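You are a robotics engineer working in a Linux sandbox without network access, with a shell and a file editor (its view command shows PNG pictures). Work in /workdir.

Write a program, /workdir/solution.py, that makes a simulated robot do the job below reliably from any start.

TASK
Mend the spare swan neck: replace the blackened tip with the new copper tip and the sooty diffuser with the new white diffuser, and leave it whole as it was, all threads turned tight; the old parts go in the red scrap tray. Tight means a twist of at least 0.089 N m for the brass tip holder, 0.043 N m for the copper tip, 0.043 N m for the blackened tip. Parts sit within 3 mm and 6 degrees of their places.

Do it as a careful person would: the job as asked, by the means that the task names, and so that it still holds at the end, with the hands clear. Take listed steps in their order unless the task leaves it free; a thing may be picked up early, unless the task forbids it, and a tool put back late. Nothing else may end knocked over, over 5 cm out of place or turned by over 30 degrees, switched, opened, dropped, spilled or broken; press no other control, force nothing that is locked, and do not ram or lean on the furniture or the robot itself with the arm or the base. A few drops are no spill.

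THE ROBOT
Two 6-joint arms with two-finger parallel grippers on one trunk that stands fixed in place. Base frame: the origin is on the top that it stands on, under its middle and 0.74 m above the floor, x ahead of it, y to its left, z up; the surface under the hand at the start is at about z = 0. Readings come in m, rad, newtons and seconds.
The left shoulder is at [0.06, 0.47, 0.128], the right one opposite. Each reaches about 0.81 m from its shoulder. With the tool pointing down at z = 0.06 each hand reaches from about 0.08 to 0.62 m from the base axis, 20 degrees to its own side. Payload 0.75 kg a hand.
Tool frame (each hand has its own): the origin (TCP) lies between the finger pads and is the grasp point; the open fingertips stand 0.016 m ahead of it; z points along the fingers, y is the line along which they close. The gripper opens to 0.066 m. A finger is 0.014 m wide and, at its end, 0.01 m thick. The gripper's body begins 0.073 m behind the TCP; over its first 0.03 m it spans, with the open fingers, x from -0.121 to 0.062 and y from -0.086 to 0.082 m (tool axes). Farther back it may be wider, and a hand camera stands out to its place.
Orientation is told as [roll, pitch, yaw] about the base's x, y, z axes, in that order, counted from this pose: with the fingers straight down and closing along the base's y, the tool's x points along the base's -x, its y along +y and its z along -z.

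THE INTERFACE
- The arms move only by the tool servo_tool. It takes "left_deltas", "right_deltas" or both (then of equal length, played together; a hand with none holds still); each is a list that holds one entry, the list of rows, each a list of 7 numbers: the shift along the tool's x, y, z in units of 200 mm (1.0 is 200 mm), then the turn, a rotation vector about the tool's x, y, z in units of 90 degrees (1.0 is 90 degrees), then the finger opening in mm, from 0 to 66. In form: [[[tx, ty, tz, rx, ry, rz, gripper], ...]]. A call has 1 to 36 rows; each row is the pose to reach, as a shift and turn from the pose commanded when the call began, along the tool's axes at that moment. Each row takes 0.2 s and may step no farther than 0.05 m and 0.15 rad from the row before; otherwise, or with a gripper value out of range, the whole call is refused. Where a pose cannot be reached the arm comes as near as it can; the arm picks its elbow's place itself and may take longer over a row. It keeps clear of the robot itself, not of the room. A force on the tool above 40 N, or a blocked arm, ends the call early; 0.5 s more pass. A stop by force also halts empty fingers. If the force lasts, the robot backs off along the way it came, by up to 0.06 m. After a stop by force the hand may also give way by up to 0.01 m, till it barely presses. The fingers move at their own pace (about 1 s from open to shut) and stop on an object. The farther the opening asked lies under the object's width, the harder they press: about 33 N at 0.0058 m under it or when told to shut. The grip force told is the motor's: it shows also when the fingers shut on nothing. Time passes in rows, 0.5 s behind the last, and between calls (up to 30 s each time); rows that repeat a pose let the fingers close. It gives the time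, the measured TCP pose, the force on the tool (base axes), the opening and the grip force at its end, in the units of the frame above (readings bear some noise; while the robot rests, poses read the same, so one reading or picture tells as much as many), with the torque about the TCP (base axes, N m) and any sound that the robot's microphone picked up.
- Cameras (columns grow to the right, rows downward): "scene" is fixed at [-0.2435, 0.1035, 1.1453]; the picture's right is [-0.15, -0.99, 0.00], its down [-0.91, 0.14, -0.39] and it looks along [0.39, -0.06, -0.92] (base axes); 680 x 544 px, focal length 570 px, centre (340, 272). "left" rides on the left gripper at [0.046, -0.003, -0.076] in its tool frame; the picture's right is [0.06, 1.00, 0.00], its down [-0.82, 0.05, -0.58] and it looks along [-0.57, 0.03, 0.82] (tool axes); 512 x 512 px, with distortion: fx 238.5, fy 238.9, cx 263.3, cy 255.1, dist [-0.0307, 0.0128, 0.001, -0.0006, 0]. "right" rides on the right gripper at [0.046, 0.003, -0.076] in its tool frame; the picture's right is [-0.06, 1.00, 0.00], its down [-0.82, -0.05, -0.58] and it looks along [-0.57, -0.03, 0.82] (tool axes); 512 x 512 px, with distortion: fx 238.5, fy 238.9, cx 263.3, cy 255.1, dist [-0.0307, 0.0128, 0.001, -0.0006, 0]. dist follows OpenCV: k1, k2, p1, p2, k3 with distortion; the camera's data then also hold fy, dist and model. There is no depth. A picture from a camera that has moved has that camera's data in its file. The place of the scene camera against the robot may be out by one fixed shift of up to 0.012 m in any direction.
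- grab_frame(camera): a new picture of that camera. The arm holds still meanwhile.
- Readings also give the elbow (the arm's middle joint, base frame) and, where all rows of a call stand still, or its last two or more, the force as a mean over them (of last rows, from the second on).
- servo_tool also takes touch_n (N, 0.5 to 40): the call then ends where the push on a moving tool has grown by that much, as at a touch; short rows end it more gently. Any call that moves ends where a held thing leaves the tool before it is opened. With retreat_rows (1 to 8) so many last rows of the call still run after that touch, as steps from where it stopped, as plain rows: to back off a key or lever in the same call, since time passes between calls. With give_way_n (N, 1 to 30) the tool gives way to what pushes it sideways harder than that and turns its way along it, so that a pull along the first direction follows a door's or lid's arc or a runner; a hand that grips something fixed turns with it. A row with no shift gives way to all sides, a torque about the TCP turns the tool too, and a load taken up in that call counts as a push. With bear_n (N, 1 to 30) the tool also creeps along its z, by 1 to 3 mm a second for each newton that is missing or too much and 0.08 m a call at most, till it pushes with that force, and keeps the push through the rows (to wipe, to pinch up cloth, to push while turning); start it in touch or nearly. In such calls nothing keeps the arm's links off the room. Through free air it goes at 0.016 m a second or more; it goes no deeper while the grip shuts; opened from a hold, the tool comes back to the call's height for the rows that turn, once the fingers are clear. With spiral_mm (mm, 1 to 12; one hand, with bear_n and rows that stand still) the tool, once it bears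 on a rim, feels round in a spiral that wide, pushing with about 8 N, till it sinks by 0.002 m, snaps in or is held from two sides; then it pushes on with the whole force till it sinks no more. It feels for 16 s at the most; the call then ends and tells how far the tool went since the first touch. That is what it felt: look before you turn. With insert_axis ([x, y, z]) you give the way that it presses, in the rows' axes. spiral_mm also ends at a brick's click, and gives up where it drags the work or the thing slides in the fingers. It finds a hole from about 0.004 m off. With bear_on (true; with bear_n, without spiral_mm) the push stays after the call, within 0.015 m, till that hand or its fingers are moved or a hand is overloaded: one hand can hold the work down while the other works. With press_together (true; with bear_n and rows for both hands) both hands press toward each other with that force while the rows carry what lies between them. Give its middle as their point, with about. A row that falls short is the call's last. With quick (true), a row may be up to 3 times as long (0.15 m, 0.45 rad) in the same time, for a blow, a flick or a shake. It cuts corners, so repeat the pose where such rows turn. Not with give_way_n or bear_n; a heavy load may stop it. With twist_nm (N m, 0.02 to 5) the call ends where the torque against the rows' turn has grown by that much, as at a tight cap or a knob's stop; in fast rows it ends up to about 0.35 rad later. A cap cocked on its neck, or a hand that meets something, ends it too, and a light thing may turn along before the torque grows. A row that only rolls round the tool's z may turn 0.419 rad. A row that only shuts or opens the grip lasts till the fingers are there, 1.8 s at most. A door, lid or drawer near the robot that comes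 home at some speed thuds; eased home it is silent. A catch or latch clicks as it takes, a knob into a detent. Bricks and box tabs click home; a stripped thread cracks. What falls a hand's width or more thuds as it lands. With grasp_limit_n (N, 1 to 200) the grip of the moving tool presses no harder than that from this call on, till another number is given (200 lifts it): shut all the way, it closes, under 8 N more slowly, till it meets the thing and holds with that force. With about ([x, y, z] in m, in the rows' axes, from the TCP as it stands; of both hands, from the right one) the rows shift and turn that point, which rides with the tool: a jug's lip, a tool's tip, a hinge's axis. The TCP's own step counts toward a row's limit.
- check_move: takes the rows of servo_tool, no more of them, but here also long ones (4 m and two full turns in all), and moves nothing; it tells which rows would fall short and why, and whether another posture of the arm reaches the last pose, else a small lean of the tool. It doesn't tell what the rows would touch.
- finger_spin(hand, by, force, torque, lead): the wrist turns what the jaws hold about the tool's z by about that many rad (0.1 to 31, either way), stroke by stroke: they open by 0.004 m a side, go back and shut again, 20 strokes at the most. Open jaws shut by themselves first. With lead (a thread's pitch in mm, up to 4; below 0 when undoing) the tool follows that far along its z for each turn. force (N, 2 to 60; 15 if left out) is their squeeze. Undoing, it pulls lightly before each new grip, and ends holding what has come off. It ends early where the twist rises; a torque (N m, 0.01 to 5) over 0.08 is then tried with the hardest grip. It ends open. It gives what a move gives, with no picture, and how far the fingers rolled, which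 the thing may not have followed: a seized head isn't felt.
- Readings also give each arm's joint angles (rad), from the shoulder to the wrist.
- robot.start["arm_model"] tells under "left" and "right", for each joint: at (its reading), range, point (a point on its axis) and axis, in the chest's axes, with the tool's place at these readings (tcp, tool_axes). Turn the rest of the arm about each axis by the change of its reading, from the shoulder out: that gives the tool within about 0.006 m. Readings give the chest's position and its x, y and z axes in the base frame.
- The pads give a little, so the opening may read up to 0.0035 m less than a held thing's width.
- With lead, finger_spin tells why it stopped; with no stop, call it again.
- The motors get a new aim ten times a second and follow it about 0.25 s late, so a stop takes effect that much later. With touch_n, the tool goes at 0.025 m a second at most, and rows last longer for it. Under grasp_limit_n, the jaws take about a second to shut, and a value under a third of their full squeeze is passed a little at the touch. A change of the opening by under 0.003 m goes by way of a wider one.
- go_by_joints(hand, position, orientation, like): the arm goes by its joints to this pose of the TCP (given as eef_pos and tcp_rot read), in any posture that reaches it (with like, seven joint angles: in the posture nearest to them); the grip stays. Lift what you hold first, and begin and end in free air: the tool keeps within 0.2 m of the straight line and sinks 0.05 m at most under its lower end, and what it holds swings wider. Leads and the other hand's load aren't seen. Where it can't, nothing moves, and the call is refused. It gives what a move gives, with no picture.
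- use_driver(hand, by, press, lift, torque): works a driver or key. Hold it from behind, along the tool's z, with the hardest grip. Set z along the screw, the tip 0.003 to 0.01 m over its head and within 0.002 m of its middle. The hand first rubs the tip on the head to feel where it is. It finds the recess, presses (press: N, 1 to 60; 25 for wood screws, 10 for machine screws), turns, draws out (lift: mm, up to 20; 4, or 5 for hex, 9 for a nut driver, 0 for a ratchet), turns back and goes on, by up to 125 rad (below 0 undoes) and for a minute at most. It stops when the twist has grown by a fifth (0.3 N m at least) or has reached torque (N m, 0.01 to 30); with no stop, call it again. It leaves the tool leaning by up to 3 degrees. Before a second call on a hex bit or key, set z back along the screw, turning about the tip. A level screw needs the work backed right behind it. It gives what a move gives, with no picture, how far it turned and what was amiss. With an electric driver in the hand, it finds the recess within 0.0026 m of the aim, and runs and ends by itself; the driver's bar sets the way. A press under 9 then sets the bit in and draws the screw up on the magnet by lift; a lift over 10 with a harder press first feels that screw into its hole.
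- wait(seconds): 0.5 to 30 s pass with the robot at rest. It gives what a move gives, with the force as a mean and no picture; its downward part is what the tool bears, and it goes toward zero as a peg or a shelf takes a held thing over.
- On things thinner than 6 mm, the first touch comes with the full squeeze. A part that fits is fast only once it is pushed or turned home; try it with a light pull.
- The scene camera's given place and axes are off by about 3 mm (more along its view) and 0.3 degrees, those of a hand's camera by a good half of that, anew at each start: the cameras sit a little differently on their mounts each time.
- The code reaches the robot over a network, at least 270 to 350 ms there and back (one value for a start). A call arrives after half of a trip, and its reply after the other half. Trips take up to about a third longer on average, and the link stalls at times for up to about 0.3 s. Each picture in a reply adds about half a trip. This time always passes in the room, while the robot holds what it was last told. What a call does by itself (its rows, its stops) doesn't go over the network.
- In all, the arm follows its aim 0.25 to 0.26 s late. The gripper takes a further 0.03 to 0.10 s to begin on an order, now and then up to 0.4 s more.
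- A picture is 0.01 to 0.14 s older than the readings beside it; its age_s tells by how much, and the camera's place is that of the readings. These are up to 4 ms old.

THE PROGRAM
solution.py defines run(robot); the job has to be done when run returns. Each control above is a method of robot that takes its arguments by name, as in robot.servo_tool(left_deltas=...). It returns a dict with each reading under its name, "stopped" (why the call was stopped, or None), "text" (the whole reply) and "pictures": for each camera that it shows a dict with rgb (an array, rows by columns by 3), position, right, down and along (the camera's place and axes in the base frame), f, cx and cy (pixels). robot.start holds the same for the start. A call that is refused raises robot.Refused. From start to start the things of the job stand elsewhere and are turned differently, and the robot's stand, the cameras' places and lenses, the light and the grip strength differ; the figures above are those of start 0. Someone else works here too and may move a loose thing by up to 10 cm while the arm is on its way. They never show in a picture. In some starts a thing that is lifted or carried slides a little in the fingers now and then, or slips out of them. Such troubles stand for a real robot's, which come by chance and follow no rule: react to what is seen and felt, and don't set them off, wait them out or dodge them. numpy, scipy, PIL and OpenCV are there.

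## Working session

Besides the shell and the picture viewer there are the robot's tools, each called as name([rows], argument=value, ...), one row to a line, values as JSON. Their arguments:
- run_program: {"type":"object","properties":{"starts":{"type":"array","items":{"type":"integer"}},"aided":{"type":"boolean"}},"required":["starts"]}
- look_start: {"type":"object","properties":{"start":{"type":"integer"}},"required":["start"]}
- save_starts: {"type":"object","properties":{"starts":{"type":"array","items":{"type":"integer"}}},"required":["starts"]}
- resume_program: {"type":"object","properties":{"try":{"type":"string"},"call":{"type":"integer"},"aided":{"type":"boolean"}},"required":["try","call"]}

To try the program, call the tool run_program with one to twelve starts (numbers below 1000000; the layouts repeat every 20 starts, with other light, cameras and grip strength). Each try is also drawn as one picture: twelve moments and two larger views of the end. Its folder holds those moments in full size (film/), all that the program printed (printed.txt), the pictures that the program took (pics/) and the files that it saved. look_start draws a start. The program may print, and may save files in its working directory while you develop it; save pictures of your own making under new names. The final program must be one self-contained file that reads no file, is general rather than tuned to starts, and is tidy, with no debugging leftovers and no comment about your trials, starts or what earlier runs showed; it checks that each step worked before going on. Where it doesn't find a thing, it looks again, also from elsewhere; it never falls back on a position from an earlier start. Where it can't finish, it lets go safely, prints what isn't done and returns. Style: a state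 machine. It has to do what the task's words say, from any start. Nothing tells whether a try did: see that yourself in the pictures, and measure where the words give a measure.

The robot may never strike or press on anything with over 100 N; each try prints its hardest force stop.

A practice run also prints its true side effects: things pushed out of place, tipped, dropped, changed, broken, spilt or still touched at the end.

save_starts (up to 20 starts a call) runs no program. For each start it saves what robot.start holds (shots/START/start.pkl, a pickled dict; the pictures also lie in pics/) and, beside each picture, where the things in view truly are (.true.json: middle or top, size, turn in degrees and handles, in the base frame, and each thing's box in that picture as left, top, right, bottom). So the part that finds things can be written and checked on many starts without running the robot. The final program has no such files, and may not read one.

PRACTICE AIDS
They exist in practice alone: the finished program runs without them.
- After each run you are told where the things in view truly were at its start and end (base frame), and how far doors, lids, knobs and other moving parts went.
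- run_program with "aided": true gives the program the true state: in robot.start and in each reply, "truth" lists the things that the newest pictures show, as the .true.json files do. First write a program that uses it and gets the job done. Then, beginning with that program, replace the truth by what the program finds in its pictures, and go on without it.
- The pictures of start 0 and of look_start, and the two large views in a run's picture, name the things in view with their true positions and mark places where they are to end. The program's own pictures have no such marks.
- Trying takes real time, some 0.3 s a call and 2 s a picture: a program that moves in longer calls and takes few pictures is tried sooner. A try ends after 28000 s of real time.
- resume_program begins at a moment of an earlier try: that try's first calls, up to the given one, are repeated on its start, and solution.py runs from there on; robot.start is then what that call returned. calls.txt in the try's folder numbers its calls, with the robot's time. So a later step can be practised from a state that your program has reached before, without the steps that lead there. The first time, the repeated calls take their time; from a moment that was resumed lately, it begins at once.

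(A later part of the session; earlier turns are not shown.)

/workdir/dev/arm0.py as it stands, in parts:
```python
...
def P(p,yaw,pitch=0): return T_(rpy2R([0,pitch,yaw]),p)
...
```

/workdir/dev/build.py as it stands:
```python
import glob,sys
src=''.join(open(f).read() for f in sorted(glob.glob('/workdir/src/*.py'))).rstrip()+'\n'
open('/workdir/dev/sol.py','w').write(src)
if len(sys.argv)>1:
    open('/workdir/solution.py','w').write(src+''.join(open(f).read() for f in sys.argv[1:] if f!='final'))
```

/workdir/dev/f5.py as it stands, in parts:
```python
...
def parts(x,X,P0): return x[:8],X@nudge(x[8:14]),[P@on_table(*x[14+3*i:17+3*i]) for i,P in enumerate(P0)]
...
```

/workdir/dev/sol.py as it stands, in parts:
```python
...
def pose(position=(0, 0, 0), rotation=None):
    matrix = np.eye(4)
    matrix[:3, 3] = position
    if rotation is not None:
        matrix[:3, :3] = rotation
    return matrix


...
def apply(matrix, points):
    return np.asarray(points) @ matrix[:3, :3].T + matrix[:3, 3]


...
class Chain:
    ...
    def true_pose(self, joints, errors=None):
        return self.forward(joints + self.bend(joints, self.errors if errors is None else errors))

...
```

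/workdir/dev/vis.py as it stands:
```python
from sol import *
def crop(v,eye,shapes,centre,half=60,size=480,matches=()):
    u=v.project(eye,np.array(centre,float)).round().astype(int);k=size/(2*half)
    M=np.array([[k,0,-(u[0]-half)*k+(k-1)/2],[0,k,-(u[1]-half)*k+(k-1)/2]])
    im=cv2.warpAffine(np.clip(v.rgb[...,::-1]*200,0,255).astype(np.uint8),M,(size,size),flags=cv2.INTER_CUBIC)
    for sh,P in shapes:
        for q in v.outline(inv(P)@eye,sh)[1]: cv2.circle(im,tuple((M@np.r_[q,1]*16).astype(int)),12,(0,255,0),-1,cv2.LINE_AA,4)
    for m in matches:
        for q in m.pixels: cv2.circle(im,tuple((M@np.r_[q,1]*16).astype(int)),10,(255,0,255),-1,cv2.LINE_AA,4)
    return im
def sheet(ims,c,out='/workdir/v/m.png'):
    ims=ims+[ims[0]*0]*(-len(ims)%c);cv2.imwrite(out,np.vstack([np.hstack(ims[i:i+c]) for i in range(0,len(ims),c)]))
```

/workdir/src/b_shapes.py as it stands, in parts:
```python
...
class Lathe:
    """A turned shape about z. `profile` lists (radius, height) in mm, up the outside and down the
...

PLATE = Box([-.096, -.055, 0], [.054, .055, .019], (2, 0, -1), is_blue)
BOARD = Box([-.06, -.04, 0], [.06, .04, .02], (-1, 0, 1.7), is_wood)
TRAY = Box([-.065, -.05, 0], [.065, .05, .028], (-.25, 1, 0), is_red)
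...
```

```bash
cd /workdir && sed -i 's/\[.054, .055, .019\]/[.054, .055, .015]/; s/\[.06, .04, .02\]/[.06, .04, .014]/' src/b_shapes.py && python3 dev/build.py && cd dev && sed -i "s/^S=(1, 3.*/S=(1, 3, 7, 9, 10, 11, 13, 14, 16, 19, 25, 38);out={}/" f4.py && python3 f4.py >/dev/null && python3 f5.py | cut -c1-200 && python3 - <<'E'
from f5 import *
R=pickle.load(open('/tmp/f5.pkl','rb'))
SH=Lathe([(14,0),(14,60),(11.5,84),(9,84),(9,40),(0,40),(0,0)],(0,2,3),(0,1))
DF=Lathe([(10,0),(10,16),(5,16),(5,0)],(0,1,2),(0,))
ims=[]
for r in(9,16):
    ch,V,X,P0,x,O,fing=R[r];e,M,P=parts(x,X,P0)
    for k in(3,8,10,12):
        v=V[k];ims.append(crop(v,ch.true_pose(v.joints,e)@M,[(SH,P[0]@pose([0,0,.112]))],apply(P[0],[0,0,.15]),60,480))
    for k in(12,14,15,17):
        v=V[k];S=[(DF,P[1]@pose([s*.028,0,.02])) for s in(1,-1)];c=max(S,key=lambda s:s[1][1,3]);ims.append(crop(v,ch.true_pose(v.joints,e)@M,[c],c[1][:3,3],30,480))
sheet(ims,4)
E
```

```text
1 [-0.03  0.57 -0.75 -1.64  0.33 -1.02 -0.2   4.09] [-0.14 -0.44  0.11] [-0.28  0.09  0.18] [array([ 0.7 , -2.03]), array([-1.94, -1.12])] 10
     0.41 0.49 0.24 0.47 0.26 0.46 0.17 0.80 0.15 0.45 0.10 - 0.13 0.43 0.16 0.57 0.61 1.73 0.24 0.49 0.48 0.78 0.17 0.70 0.24 0.60 0.29 0.37 - 0.54 0.18 0.70 0.80 0.30 0.31 0.31
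3 [-0.31  0.34 -1.35 -0.74  1.92 -1.81 -0.23  5.61] [ 0.05 -0.48  0.23] [-0.29 -0.02  0.02] [array([-4.88, -2.41]), array([-4.88, -0.75])] 10
     0.52 0.63 0.11 0.71 0.35 0.49 0.16 0.38 0.14 0.60 0.13 - 0.36 0.56 0.26 0.64 0.10 0.20 0.44 0.60 0.11 1.03 0.31 0.82 0.22 0.64 0.16 0.84 0.61 0.83 0.25 0.63 0.13 0.47 0.12 0.62
7 [-0.23  0.41 -2.47  1.94 -2.85 -1.11 -0.85  8.68] [-0.   -0.64  0.13] [-0.43  0.01  0.02] [array([6.78, 3.09]), array([8.6 , 2.84])] 10
     0.49 0.65 0.40 0.56 0.19 0.47 0.15 0.58 0.16 0.48 0.11 - 0.16 0.51 0.11 0.73 0.43 - 0.18 0.95 0.24 1.12 0.14 0.64 0.31 0.84 0.46 0.87 0.32 1.10 0.21 1.21 0.27 0.85 0.19 0.70
9 [ 0.09  1.04 -1.58 -3.25  0.43 -0.49 -0.8   6.11] [-0.28 -0.34  0.09] [-0.24  0.16 -0.09] [array([ 1.1, -3.1]), array([-1.09, -2.37])] 10
     0.19 0.58 0.27 0.55 0.35 0.49 0.18 1.04 0.13 0.52 0.11 0.90 0.19 0.44 0.16 0.58 0.16 0.77 0.27 0.65 0.43 0.33 0.24 0.52 0.18 0.68 0.26 0.71 0.20 0.89 0.27 0.91 0.67 0.65 0.20 0.42
10 [-0.38  0.34 -0.65  3.18  0.48  0.54 -0.5   2.03] [-0.41 -0.14  0.02] [-0.11  0.22 -0.01] [array([-5.49,  5.06]), array([-2.51,  4.55])] 10
     0.42 0.72 0.26 0.58 0.24 0.51 0.16 0.70 0.19 0.46 0.10 - 0.23 0.70 0.18 0.36 0.37 - 0.46 0.68 0.20 1.48 0.29 0.52 0.13 0.81 0.29 0.72 0.83 1.06 0.23 0.98 0.26 0.86 0.19 0.55
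11 [-0.05  1.35 -2.36 -0.42  2.14  0.65 -1.28  6.32] [ 0.22 -0.21  0.11] [-0.13 -0.16 -0.22] [array([-4.11,  1.41]), array([-5.51,  3.11])] 8
     0.32 0.52 0.22 0.51 0.14 0.50 0.16 0.19 0.17 0.21 0.12 - 0.13 0.49 0.15 0.37 0.20 0.86 0.39 0.63 0.38 0.56 0.23 0.59 0.12 0.78 0.68 0.79 0.48 0.66 0.33 0.73 0.18 0.65 0.20 0.65
13 [-0.59 -0.89  0.3   4.69  0.27 -1.58  0.98  0.9 ] [-0.27 -0.58  0.12] [-0.37  0.16  0.14] [array([-6.17,  4.45]), array([-4.99,  3.84])] 5
     0.36 0.48 0.16 0.40 0.28 0.40 0.17 0.41 0.17 0.31 0.31 - 0.14 0.87 0.15 0.43 0.20 - 0.43 0.52 0.24 1.75 0.25 0.99 0.34 0.57 0.20 0.44 0.12 0.60 0.56 0.57 0.43 0.33 0.36 0.47
14 [ 0.08  1.31 -3.17 -3.75  2.58  0.61 -1.65 10.16] [-0.19  0.08  0.06] [ 0.03  0.1  -0.12] [array([-0.1 , -2.41]), array([-4.12, -1.13])] 6
     0.90 0.82 0.24 0.59 0.19 0.44 0.16 0.42 0.12 0.55 0.10 - 0.41 0.64 0.14 0.65 0.37 0.51 0.41 0.76 0.31 0.87 0.16 0.67 0.32 0.88 0.60 0.91 0.47 0.84 0.19 1.45 0.24 1.07 0.20 0.64
16 [ 0.11  0.48 -2.53 -0.9   0.49 -1.4  -0.47  8.72] [-0.2  -0.12  0.15] [-0.06  0.12  0.01] [array([-0.15, -1.3 ]), array([-0.82,  0.47])] 5
     0.32 0.46 0.17 0.77 0.16 0.43 0.17 0.34 0.18 0.62 0.13 1.19 0.27 0.81 0.13 1.07 0.16 0.30 0.22 0.67 0.18 1.01 0.31 0.45 0.17 0.55 0.32 0.60 0.20 0.61 0.25 0.76 0.21 0.58 0.14 0.60
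19 [ 0.16  0.53 -1.09 -2.44 -1.35  0.29 -0.71  4.78] [-0.02 -0.31 -0.02] [-0.2   0.04  0.2 ] [array([ 6.79, -2.13]), array([ 4.76, -0.77])] 5
     0.18 0.60 0.24 0.67 0.15 0.48 0.19 0.41 0.12 0.61 0.20 - 0.11 1.36 0.15 0.85 0.15 - 0.13 0.68 0.24 1.22 0.27 0.93 0.25 0.86 0.25 0.70 0.24 0.45 0.23 0.91 0.48 0.95 0.09 0.81
25 [ 0.3   1.4  -2.64 -3.39  0.48 -1.55 -1.57  7.68] [-0.48 -0.45  0.04] [-0.32  0.28  0.08] [array([ 4.12, -3.04]), array([ 2.29, -1.15])] 5
     0.31 0.58 0.25 0.82 0.31 0.49 0.16 0.31 0.38 0.52 0.10 - 0.21 1.29 0.17 1.06 0.20 0.70 0.33 0.79 0.23 1.15 0.24 0.31 0.16 0.83 0.65 0.83 0.16 0.69 0.31 0.98 0.26 0.52 0.24 0.83
38 [-0.45 -0.14 -0.27  2.25 -1.11 -1.54 -0.36  1.71] [0.03 0.28 0.  ] [ 0.18 -0.01  0.08] [array([2.55, 2.73]), array([3.18, 3.95])] 7
     0.42 0.58 0.14 0.46 0.34 0.70 0.39 1.53 0.18 0.94 0.22 - 0.25 0.22 0.14 0.47 0.23 - 0.16 0.59 0.31 1.12 0.24 - 0.21 0.94 0.41 0.77 0.34 1.07 0.23 1.28 0.27 1.13 0.24 0.96
```

View /workdir/v/m.png

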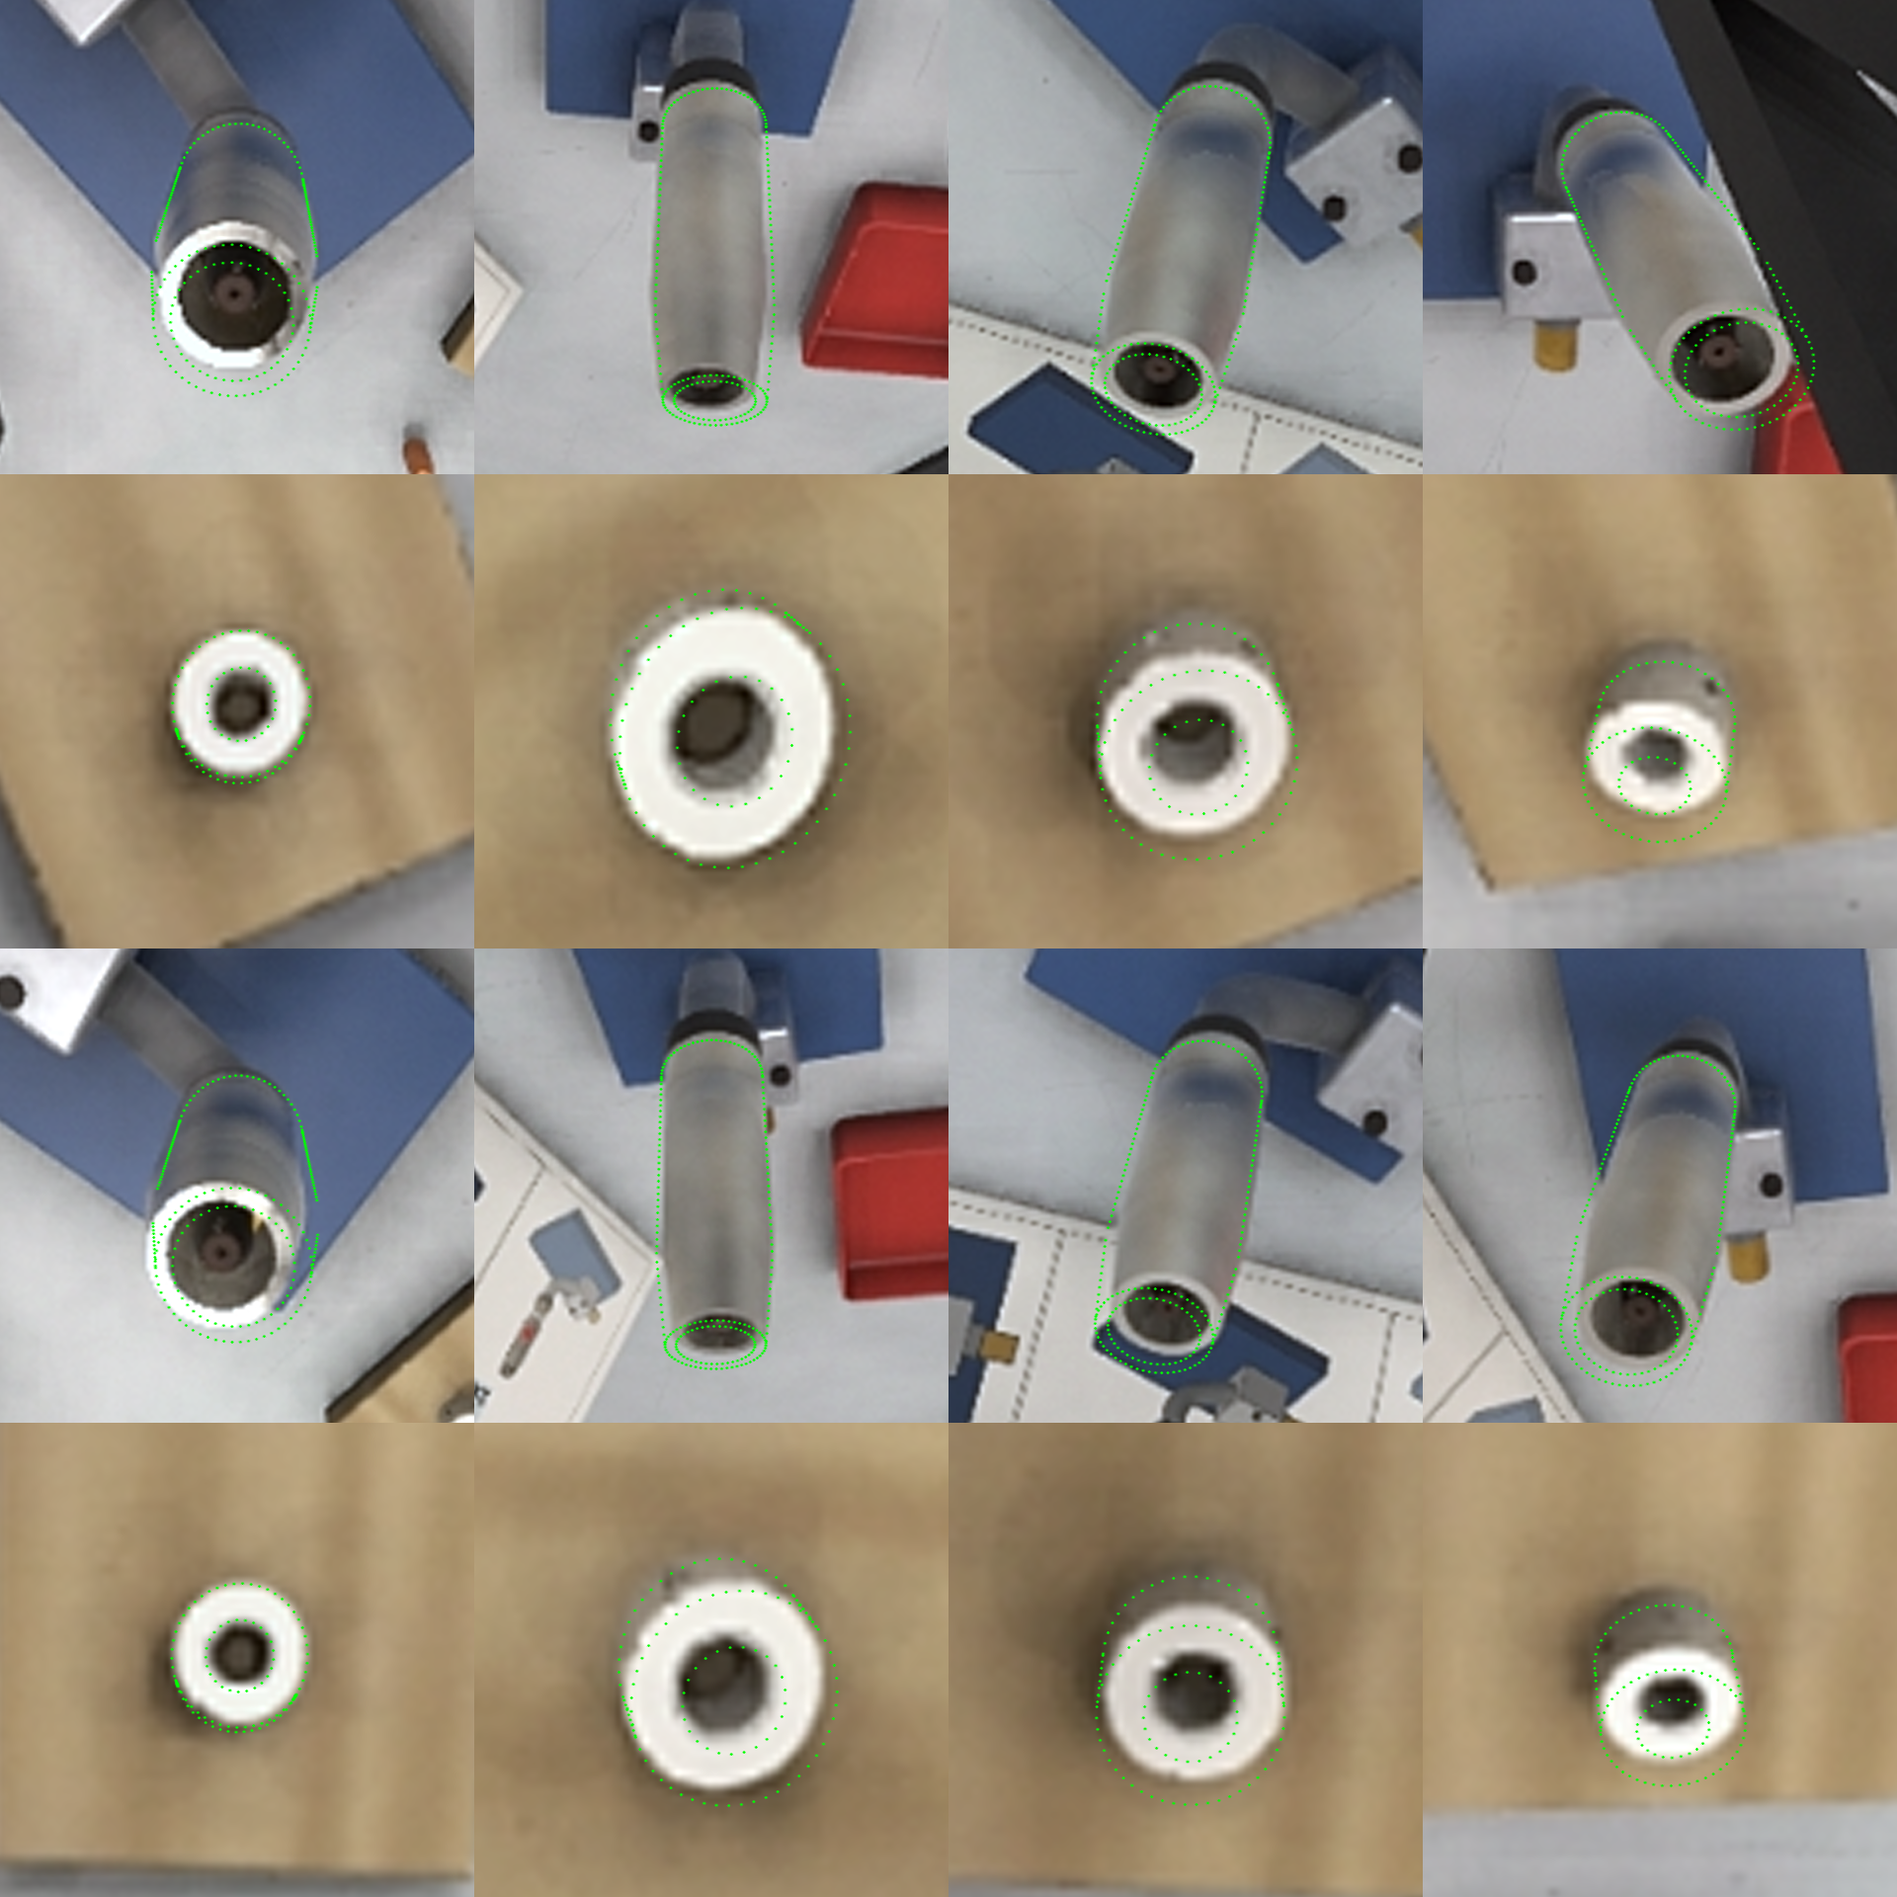

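```bash
cd /workdir; ls; ls dev src runs | head -120; cat src/a_geometry.py src/b_shapes.py
```

```text
dev
pics
runs
shots
solution.py
src
start0
v
dev:
V.pkl
V2.pkl
V3.pkl
arm0.py
arm1.py
base.py
build.py
f1.py
f2.py
f3.py
f4.py
f5.py
f6.py
fing.pkl
fit.py
geo.py
kin.py
layouts.pkl
mont.py
plot.py
s2.py
sol.py
t1.py
t10.py
t11.py
t2.py
t3.py
t4.py
t5.py
t6.py
t7.py
t8.py
t9.py
vis.py

runs:
002_start19
003_start0
004_start0
004_start2
005_start0
006_start2
007_start2
008_start2
009_start2
010_start2
011_start2
012_start2
013_start2
014_start2
015_start2
016_start2
017_start2
018_start0
018_start1
018_start2
018_start3
018_start4
018_start5
019_start0
019_start4
020_start2
021_start2
022_start2
023_start2
024_start2
025_start2
026_start2
027_start2
028_start2
029_start2
030_start1
030_start10
030_start11
030_start13
030_start14
030_start16
030_start19
030_start25
030_start3
030_start38
030_start7
030_start9

src:
a_geometry.py
b_shapes.py
c_view.py
d_chain.py
"""Mend the spare swan neck: a new diffuser and a new tip go in, the old ones into the scrap tray.

The right arm does all the work. It first calibrates itself on the neck's base plate and the spares
board, finds every part by fitting its outline to the hand camera's pictures, and then runs through
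the states of `Job`. Lengths are in metres, angles in radians, poses are 4 x 4 matrices.
"""
import cv2
import numpy as np
from scipy.spatial.transform import Rotation

# ---------------------------------------------------------------------------------------- geometry

inv = np.linalg.inv
norm = np.linalg.norm
UP = np.array([0., 0., 1.])
FINGERS_DOWN = np.diag([-1., 1., -1.])


def pose(position=(0, 0, 0), rotation=None):
    matrix = np.eye(4)
    matrix[:3, 3] = position
    if rotation is not None:
        matrix[:3, :3] = rotation
    return matrix


def turn(vector):
    return cv2.Rodrigues(np.array(vector, float))[0]


def turn_between(start, end):
    """The rotation vector, in the outer axes, that takes one orientation to another."""
    return Rotation.from_matrix(end[:3, :3] @ start[:3, :3].T).as_rotvec()


def nudge(six):
    return pose(six[:3], turn(six[3:]))


def on_table(x, y, yaw=0.):
    return pose([x, y, 0], turn(UP * yaw))


def shifted(matrix, shift):
    return pose(matrix[:3, 3] + shift, matrix[:3, :3])


def apply(matrix, points):
    return np.asarray(points) @ matrix[:3, :3].T + matrix[:3, 3]


def unit(vectors):
    return vectors / (norm(vectors, axis=-1, keepdims=True) + 1e-12)


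def squared_up(axes):
    left, _, right = np.linalg.svd(np.array(axes, float).T)
    return left @ right


def grid(*axes):
    return np.stack(np.meshgrid(*axes, indexing='ij'), -1).reshape(-1, len(axes))


def span(half, step):
    return np.arange(-round(half / step), round(half / step) + 1) * step


def robust_fit(residuals, start, spread, mean=0., rounds=5, scale=.4):
    """Gauss-Newton with Cauchy weights on pixel residuals and a Gaussian prior on the unknowns."""
    x, spread = np.array(start, float), np.array(spread, float)
    for _ in range(rounds):
        errors = residuals(x)
        slopes = np.stack([residuals(x + step * 1e-4) - errors for step in np.diag(spread)], 1) * 1e4
        weights = 1 / (1 + (errors / scale) ** 2)
        normal = slopes.T @ (slopes * weights[:, None]) + np.eye(len(x))
        x -= spread * np.linalg.solve(normal, slopes.T @ (errors * weights) + (x - mean) / spread)
    return x


# ------------------------------------------------------------------------------------------ shapes
# A shape tells the edges that an eye at a given place sees: points, tangents and outward directions.
# `tint` is the mix of red, green and blue that rises from the shape to its surroundings, if one does.


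class Box:
    def __init__(self, low, high, tint, colour):
        self.low, self.high, self.tint, self.colour = np.array(low), np.array(high), tint, colour
        self.middle = np.r_[(self.low + self.high)[:2] / 2, self.high[2]]

    def edges(self, eye):
        found = []
        for along in range(3):
            a, b = (along + 1) % 3, (along + 2) % 3
            for sign_a, sign_b in grid([-1, 1], [-1, 1]):
                outward = np.eye(3)[a] * sign_a + np.eye(3)[b] * sign_b
                corner = np.where(outward > 0, self.high, self.low)
                facing = (eye - corner) * outward > 0
                if facing[a] != facing[b]:
                    steps = np.arange(.003, (self.high - self.low)[along] - .002, .0025)[:, None]
                    tangent = np.eye(3)[along]
                    found.append(np.broadcast_arrays(corner + steps * tangent, tangent, outward))
        return np.concatenate(found, 1)


class Lathe:
    """A turned shape about z. `profile` lists (radius, height) in mm, up the outside and down the
    bore; `rims` are the corners that show as edges and `walls` the stretches whose outline does."""
    tint = None

    def __init__(self, profile, rims, walls):
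        self.profile, self.rims, self.walls = np.array(profile) / 1000, rims, walls
        self.foot, self.top = self.profile[:, 1].min(), self.profile[:, 1].max()

    def edges(self, eye):
        found = []
        for radius, height in self.profile[list(self.rims)]:
            angles = np.linspace(0, 2 * np.pi, int(max(12, radius / .0002)), endpoint=False)
            radial = np.stack([np.cos(angles), np.sin(angles), 0 * angles], 1)
            found.append([radius * radial + height * UP, np.cross(UP, radial), radial])
        for wall in self.walls:
            (r0, z0), (r1, z1) = self.profile[wall:wall + 2]
            taper = (r1 - r0) / (z1 - z0)
            cosine = (r0 + taper * (eye[2] - z0)) / max(norm(eye[:2]), 1e-6)
            for side in (-1, 1) if abs(cosine) < .9 else ():
                angle = np.arctan2(eye[1], eye[0]) + side * np.arccos(cosine)
                radial = np.array([np.cos(angle), np.sin(angle), 0])
                tangent = taper * radial + UP
                steps = np.arange(.001, z1 - z0, .002)[:, None]
                found.append(np.broadcast_arrays(r0 * radial + z0 * UP + steps * tangent, tangent, radial))
        found = np.concatenate(found, 1)
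        return found[:, ~self.hides(found[0], eye)]

    def hides(self, points, eye, margin=-.0001):
        """Whether the line of sight to each point passes through the shape's material."""
        sight = points[:, None] + unit(eye - points)[:, None] * np.geomspace(.001, .2, 40)[:, None]
        radius, height = norm(sight[..., :2], axis=-1) - margin, sight[..., 2]
        inside = np.zeros(radius.shape, bool)
        for (r0, z0), (r1, z1) in zip(self.profile, np.roll(self.profile, -1, 0)):
            if z0 != z1:
                crossed = (height > z0) != (height > z1)
                inside ^= crossed & (radius < r0 + (height - z0) * (r1 - r0) / (z1 - z0))
        return inside.any(1)


class Fingers:
    """The outline of both fingers as the hand camera sees it, in the tool frame."""
    tint = (1, 1, 1)
    corners = np.array([[15.6, 18.4, -18.], [9.45, 0., 17.25], [-.77, -.12, 16.95], [-17.7, 4.6, -29.25]]) / 1000

    def __init__(self, opening):
        self.sides = [(self.corners + [0, opening / 2, 0]) * [1, sign, 1] for sign in (-1, 1)]

    def edges(self, eye):
        found = []
        for side, sign in zip(self.sides, (-1, 1)):
            outwards = [[1, 0, 1], [0, -sign, 0], [0, -sign, 0]]
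            for start, end, outward, count in zip(side, side[1:], outwards, (16, 8, 16)):
                steps = np.linspace(.15, .85, count)[:, None]
                found.append(np.broadcast_arrays(start + steps * (end - start), end - start, outward))
        return np.concatenate(found, 1)


def is_blue(red, green, blue):
    return (blue > 1.3 * red) & (blue > 1.13 * green) & (blue > .17)


def is_wood(red, green, blue):
    return (red > 1.3 * blue) & (green > 1.15 * blue) & (green > .72 * red) & (red > .15)


def is_red(red, green, blue):
    return (red > 2 * green) & (green < 1.3 * blue) & (red > .2)


def is_copper(red, green, blue):
    return (red > 1.42 * green) & (green > 1.1 * blue) & (red > .18)


PLATE = Box([-.096, -.055, 0], [.054, .055, .015], (2, 0, -1), is_blue)
BOARD = Box([-.06, -.04, 0], [.06, .04, .014], (-1, 0, 1.7), is_wood)
TRAY = Box([-.065, -.05, 0], [.065, .05, .028], (-.25, 1, 0), is_red)
ABOVE_PLATE = np.r_[grid([-.075, -.0625, -.05], [-.012, 0, .012], [.04, .055]),
                    grid([-.03, -.015], [0], [.045]), grid([0], [0], np.arange(.08, .15, .01))]
```

```bash
cd /workdir; cat src/c_view.py src/d_chain.py; cat dev/build.py
```

```text
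# ---------------------------------------------------------------------------------------- pictures


def sample(image, pixels):
    flat = np.asarray(pixels, np.float32).reshape(-1, 2)
    padded = np.resize(flat, (-(-len(flat) // 256), 256, 2))
    values = cv2.remap(image, padded, None, cv2.INTER_LINEAR)
    return values.reshape(-1, *image.shape[2:])[:len(flat)].reshape(pixels.shape[:-1] + image.shape[2:])


def camera_pose(picture):
    return pose(picture['position'], squared_up([picture['right'], picture['down'], picture['along']]))


class View:
    """One picture. Its methods take `eye`, the camera's pose in the frame of what is looked at."""

    def __init__(self, picture, joints=None, opening=None):
        self.joints, self.opening = joints, opening
        self.camera = camera_pose(picture)
        self.focal = np.array([picture['f'], picture.get('fy', picture['f'])])
        self.centre = np.array([picture['cx'], picture['cy']])
        self.lens = np.array(picture.get('dist', np.zeros(5)), float)
        rgb = picture['rgb'].astype(np.float32) + 2
        grey = rgb.mean(2)
        plain = (grey > np.percentile(grey, 65)) & (rgb.max(2) < np.minimum(1.35 * rgb.min(2), 253))
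        self.rgb = rgb / np.median(rgb[plain] if plain.any() else rgb.reshape(-1, 3), 0)
        self.smooth = cv2.GaussianBlur(self.rgb, (0, 0), .8)
        self.clear = np.zeros(grey.shape, np.float32)
        self.clear[4:-4, 4:-4] = 1

    def mask(self, colour):
        return colour(*np.moveaxis(self.smooth, -1, 0)).astype(np.float32) * self.clear

    def project(self, eye, points):
        local = (points - eye[:3, 3]) @ eye[:3, :3]
        x, y = np.moveaxis(local[..., :2] / np.maximum(local[..., 2:], 1e-3), -1, 0).clip(-2, 2)
        k1, k2, p1, p2, k3 = self.lens
        r = x * x + y * y
        bulge = 1 + r * (k1 + r * (k2 + r * k3))
        bent = [x * bulge + 2 * p1 * x * y + p2 * (r + 2 * x * x),
                y * bulge + 2 * p2 * x * y + p1 * (r + 2 * y * y)]
        return np.stack(bent, -1) * self.focal + self.centre

    def on_level(self, eye, pixels, height):
        """Where the sight lines through these pixels meet a level plane."""
        plain = ((np.reshape(pixels, (-1, 1, 2)) - self.centre) / self.focal).astype(float)
        plain = cv2.undistortPoints(plain, np.eye(3), self.lens)[:, 0]
        rays = np.c_[plain, np.ones(len(plain))] @ eye[:3, :3].T
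        return eye[:3, 3] + rays * (height - eye[2, 3]) / np.minimum(rays[:, 2:], -1e-3)

    def outline(self, eye, shape):
        """The shape's edge points with their pixels and their outward normals in the picture."""
        points, tangents, outward = shape.edges(eye[:3, 3])
        pixels = self.project(eye, points)
        normals = unit(self.project(eye, points + 1e-4 * unit(tangents)) - pixels)[:, ::-1] * [1, -1]
        outward = self.project(eye, points + 1e-4 * outward) - pixels
        return points, pixels, normals * np.where((normals * outward).sum(1) < 0, -1, 1)[:, None]

    def step(self, inner, outer, tint):
        """How strongly two colours differ, in the way that this tint asks for."""
        if tint is None:
            return norm(outer - inner, axis=-1) / (norm(outer + inner, axis=-1) / 2 + .3)
        return (outer - inner) @ unit(np.array(tint, np.float32))

    def support(self, eye, shape, shifts, blur=1.):
        """For each shift of the shape, how well its edges lie on edges of the picture (0 to 1)."""
        points, _, normals = self.outline(eye, shape)
        pixels = self.project(eye, points + shifts[:, None])
        image = cv2.GaussianBlur(self.rgb, (0, 0), .7 * blur)
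        inner, outer = (sample(image, pixels + normals * side * blur) for side in (-1, 1))
        strength = self.step(inner, outer, shape.tint).clip(0)
        strength = strength / (strength + .12)
        if isinstance(shape, Fingers):
            return strength.mean(1)
        seen = sample(self.clear, pixels)
        return (strength * seen).sum(1) / np.maximum(seen.sum(1), .6 * len(points))

    def match(self, eye, shape, reach):
        """Pairs the shape's edge points with the nearest strong edges within `reach` pixels."""
        points, pixels, normals = self.outline(eye, shape)
        offsets = span(reach + 2.5, .5)
        lines = sample(self.rgb, pixels[:, None] + normals[:, None] * offsets[:, None])
        rises = self.step(lines[:, 3:-7], lines[:, 7:-3], shape.tint)
        best = (rises * (1 - .3 * (offsets[5:-5] / reach) ** 2)).argmax(1)
        rows = np.arange(len(points))
        window = lines[rows[:, None], best[:, None] + np.arange(1, 10)]
        contrast = window[:, 6] - window[:, 2] if shape.tint is None else np.array([shape.tint])
        slope = (np.diff(window, axis=1) * contrast[:, None]).sum(2).clip(0) ** 2
        offset = offsets[best + 5] + slope @ np.arange(-1.75, 2, .5) / (slope.sum(1) + 1e-12)
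        found = pixels + normals * offset[:, None]
        seen = np.full(len(points), True) if isinstance(shape, Fingers) else sample(self.clear, found) > .9
        good = seen & (rises[rows, best] > .05)
        return Match(self, points[good], found[good], normals[good], len(points))


class Match:
    """Edge points of a shape, paired with edges in a picture."""

    def __init__(self, view, points, pixels, normals, sought):
        self.view, self.points, self.pixels, self.normals, self.sought = view, points, pixels, normals, sought

    def errors(self, eye):
        return ((self.view.project(eye, self.points) - self.pixels) * self.normals).sum(1)

    def share(self, eye):
        """The share of the sought edge points that lie on an edge."""
        return (abs(self.errors(eye)) < .8).sum() / max(self.sought, 1)


def box_candidates(view, eye, box, around, reach, count=3):
    """The likeliest poses of a box on the table within `reach` of a place, from its colour."""
    cell, rim = .004, 27
    steps = span(reach + rim * cell, cell)
    cells = grid(around[0] + steps, around[1] + steps, [box.middle[2]]).reshape(len(steps), -1, 3)
    coloured = sample(view.mask(box.colour), view.project(eye, cells))
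    cells = cells[rim:-rim, rim:-rim]
    offsets, half = grid(*[span(rim * cell, cell)] * 2, [0]), (box.high - box.low) / 2
    yaws, scores = np.radians(np.arange(0, 180, 6)), []
    for yaw in yaws:
        beyond = (abs(offsets @ turn(UP * yaw)) - half)[:, :2].max(1).reshape(2 * rim + 1, -1)
        inside, border = beyond < 0, (beyond > .003) & (beyond < .015)
        kernel = np.float32(inside / inside.sum() - border / border.sum())
        scores.append(cv2.matchTemplate(coloured, kernel, cv2.TM_CCORR))
    scores, found = np.array(scores), []
    while len(found) < count and scores.max() > .3:
        yaw, row, column = np.unravel_index(scores.argmax(), scores.shape)
        found.append(on_table(*cells[row, column, :2], yaws[yaw]) @ on_table(*-box.middle[:2]))
        scores[:, norm(cells - cells[row, column], axis=-1) < .06] = 0
    return found


def fit_box(view, eye, box, place, tilt=1e-4):
    """Slides a box over the table, and tilts it within `tilt`, till its outline fits."""
    spread, x = [.02, .02, tilt / 8, tilt, tilt, .2], np.zeros(6)
    for reach in (7, 5, 3, 2):
        match = view.match(inv(place @ nudge(x)) @ eye, box, reach)
        x = robust_fit(lambda y: match.errors(inv(place @ nudge(y)) @ eye), x, spread, rounds=3, scale=reach / 5)
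    return place @ nudge(x), match


def spot_box(view, eye, box, around, reach, tilt=1e-4):
    """The pose of a box in one picture, with its matched edges, or None."""
    fits = [fit_box(view, eye, box, place, tilt) for place in box_candidates(view, eye, box, around, reach)]
    if box is PLATE and fits:
        half_turn = on_table(*box.middle[:2], np.pi) @ on_table(*-box.middle[:2])
        blue = view.mask(is_blue)
        for index, (place, _) in enumerate(fits):
            both = [place, place @ half_turn]
            shown = [sample(blue, view.project(inv(way) @ eye, ABOVE_PLATE)).mean() for way in both]
            place = both[np.argmin(shown)]
            fits[index] = place, view.match(inv(place) @ eye, box, 2)
    shares = [match.share(inv(place) @ eye) for place, match in fits]
    return fits[np.argmax(shares)] if fits and max(shares) > .45 else None


# --------------------------------------------------------------------------------------------- arm

JOINTS = [0, 1, 3, 4, 5, 6]


class Chain:
    """The right arm's kinematics, and how the true tool lies against the one that the motors read."""

    def __init__(self, start):
        model, chest = start['arm_model']['right'], np.array(start['chest position'])
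        self.home = np.array(model['at'])[JOINTS]
        self.points = np.array(model['point'])[JOINTS] + chest
        self.axes = unit(np.array(model['axis'])[JOINTS])
        self.tool = pose(model['tcp'] + chest, squared_up(model['tool_axes']))
        self.shoulder = self.points[1]
        self.errors = np.zeros(8)  # six joint offsets, then how shoulder and elbow bend under the arm's weight

    def links(self, joints):
        """The tool's pose, and a point and the axis of each joint."""
        moved, points, axes = np.eye(4), [], []
        for point, axis, angle in zip(self.points, self.axes, joints - self.home):
            points.append(apply(moved, point))
            axes.append(moved[:3, :3] @ axis)
            rotation = turn(axis * angle)
            moved = moved @ pose(point - rotation @ point, rotation)
        return moved @ self.tool, np.array(points), np.array(axes)

    def forward(self, joints):
        return self.links(joints)[0]

    def solve(self, target, joints):
        for _ in range(30):
            tool, points, axes = self.links(joints)
            slopes = np.r_[np.cross(axes, tool[:3, 3] - points).T, axes.T]
            step = np.linalg.solve(slopes, np.r_[target[:3, 3] - tool[:3, 3], turn_between(tool, target)])
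            joints = joints + step / max(1, abs(step).max() / .4)
            if abs(step).max() < 1e-6:
                break
        return joints

    def levers(self, joints):
        """How far upper arm, forearm and hand each reach out, seen from above."""
        tool, points, axes = self.links(joints)
        return np.diff([points[1], points[2], points[4], tool[:3, 3]], axis=0) @ np.cross(axes[1], UP)

    def bend(self, joints, errors):
        upper, fore, _ = self.levers(joints)
        return errors[:6] + [0, errors[6] * (upper + fore), errors[7] * fore, 0, 0, 0]

    def true_pose(self, joints, errors=None):
        return self.forward(joints + self.bend(joints, self.errors if errors is None else errors))

    def joints_for(self, target, near):
        """The joint readings at which the true tool is at the target."""
        true = self.solve(target, near)
        return true - self.bend(true - self.bend(true, self.errors), self.errors)

    def lag(self, joints):
        """How far the soft joints sag below their command, and how far friction holds them back."""
        levers = self.levers(joints)
        sag = np.array([0, levers @ [.063, .047, .018], levers @ [0, .021, .008], 0, levers[2] * .025, 0])
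        return sag, np.array([.004, .018 + .85 * abs(sag[1]), .015, .004, .008, .005]) / 2


def read_pose(reply):
    return pose(reply['right_eef_pos'], Rotation.from_euler('xyz', reply['right_tcp_rot']).as_matrix() @ FINGERS_DOWN)


def read_joints(chain, reply):
    return chain.solve(read_pose(reply), np.array(reply['right_joint angles'])[JOINTS])


import glob,sys
src=''.join(open(f).read() for f in sorted(glob.glob('/workdir/src/*.py'))).rstrip()+'\n'
open('/workdir/dev/sol.py','w').write(src)
if len(sys.argv)>1:
    open('/workdir/solution.py','w').write(src+''.join(open(f).read() for f in sys.argv[1:] if f!='final'))
```

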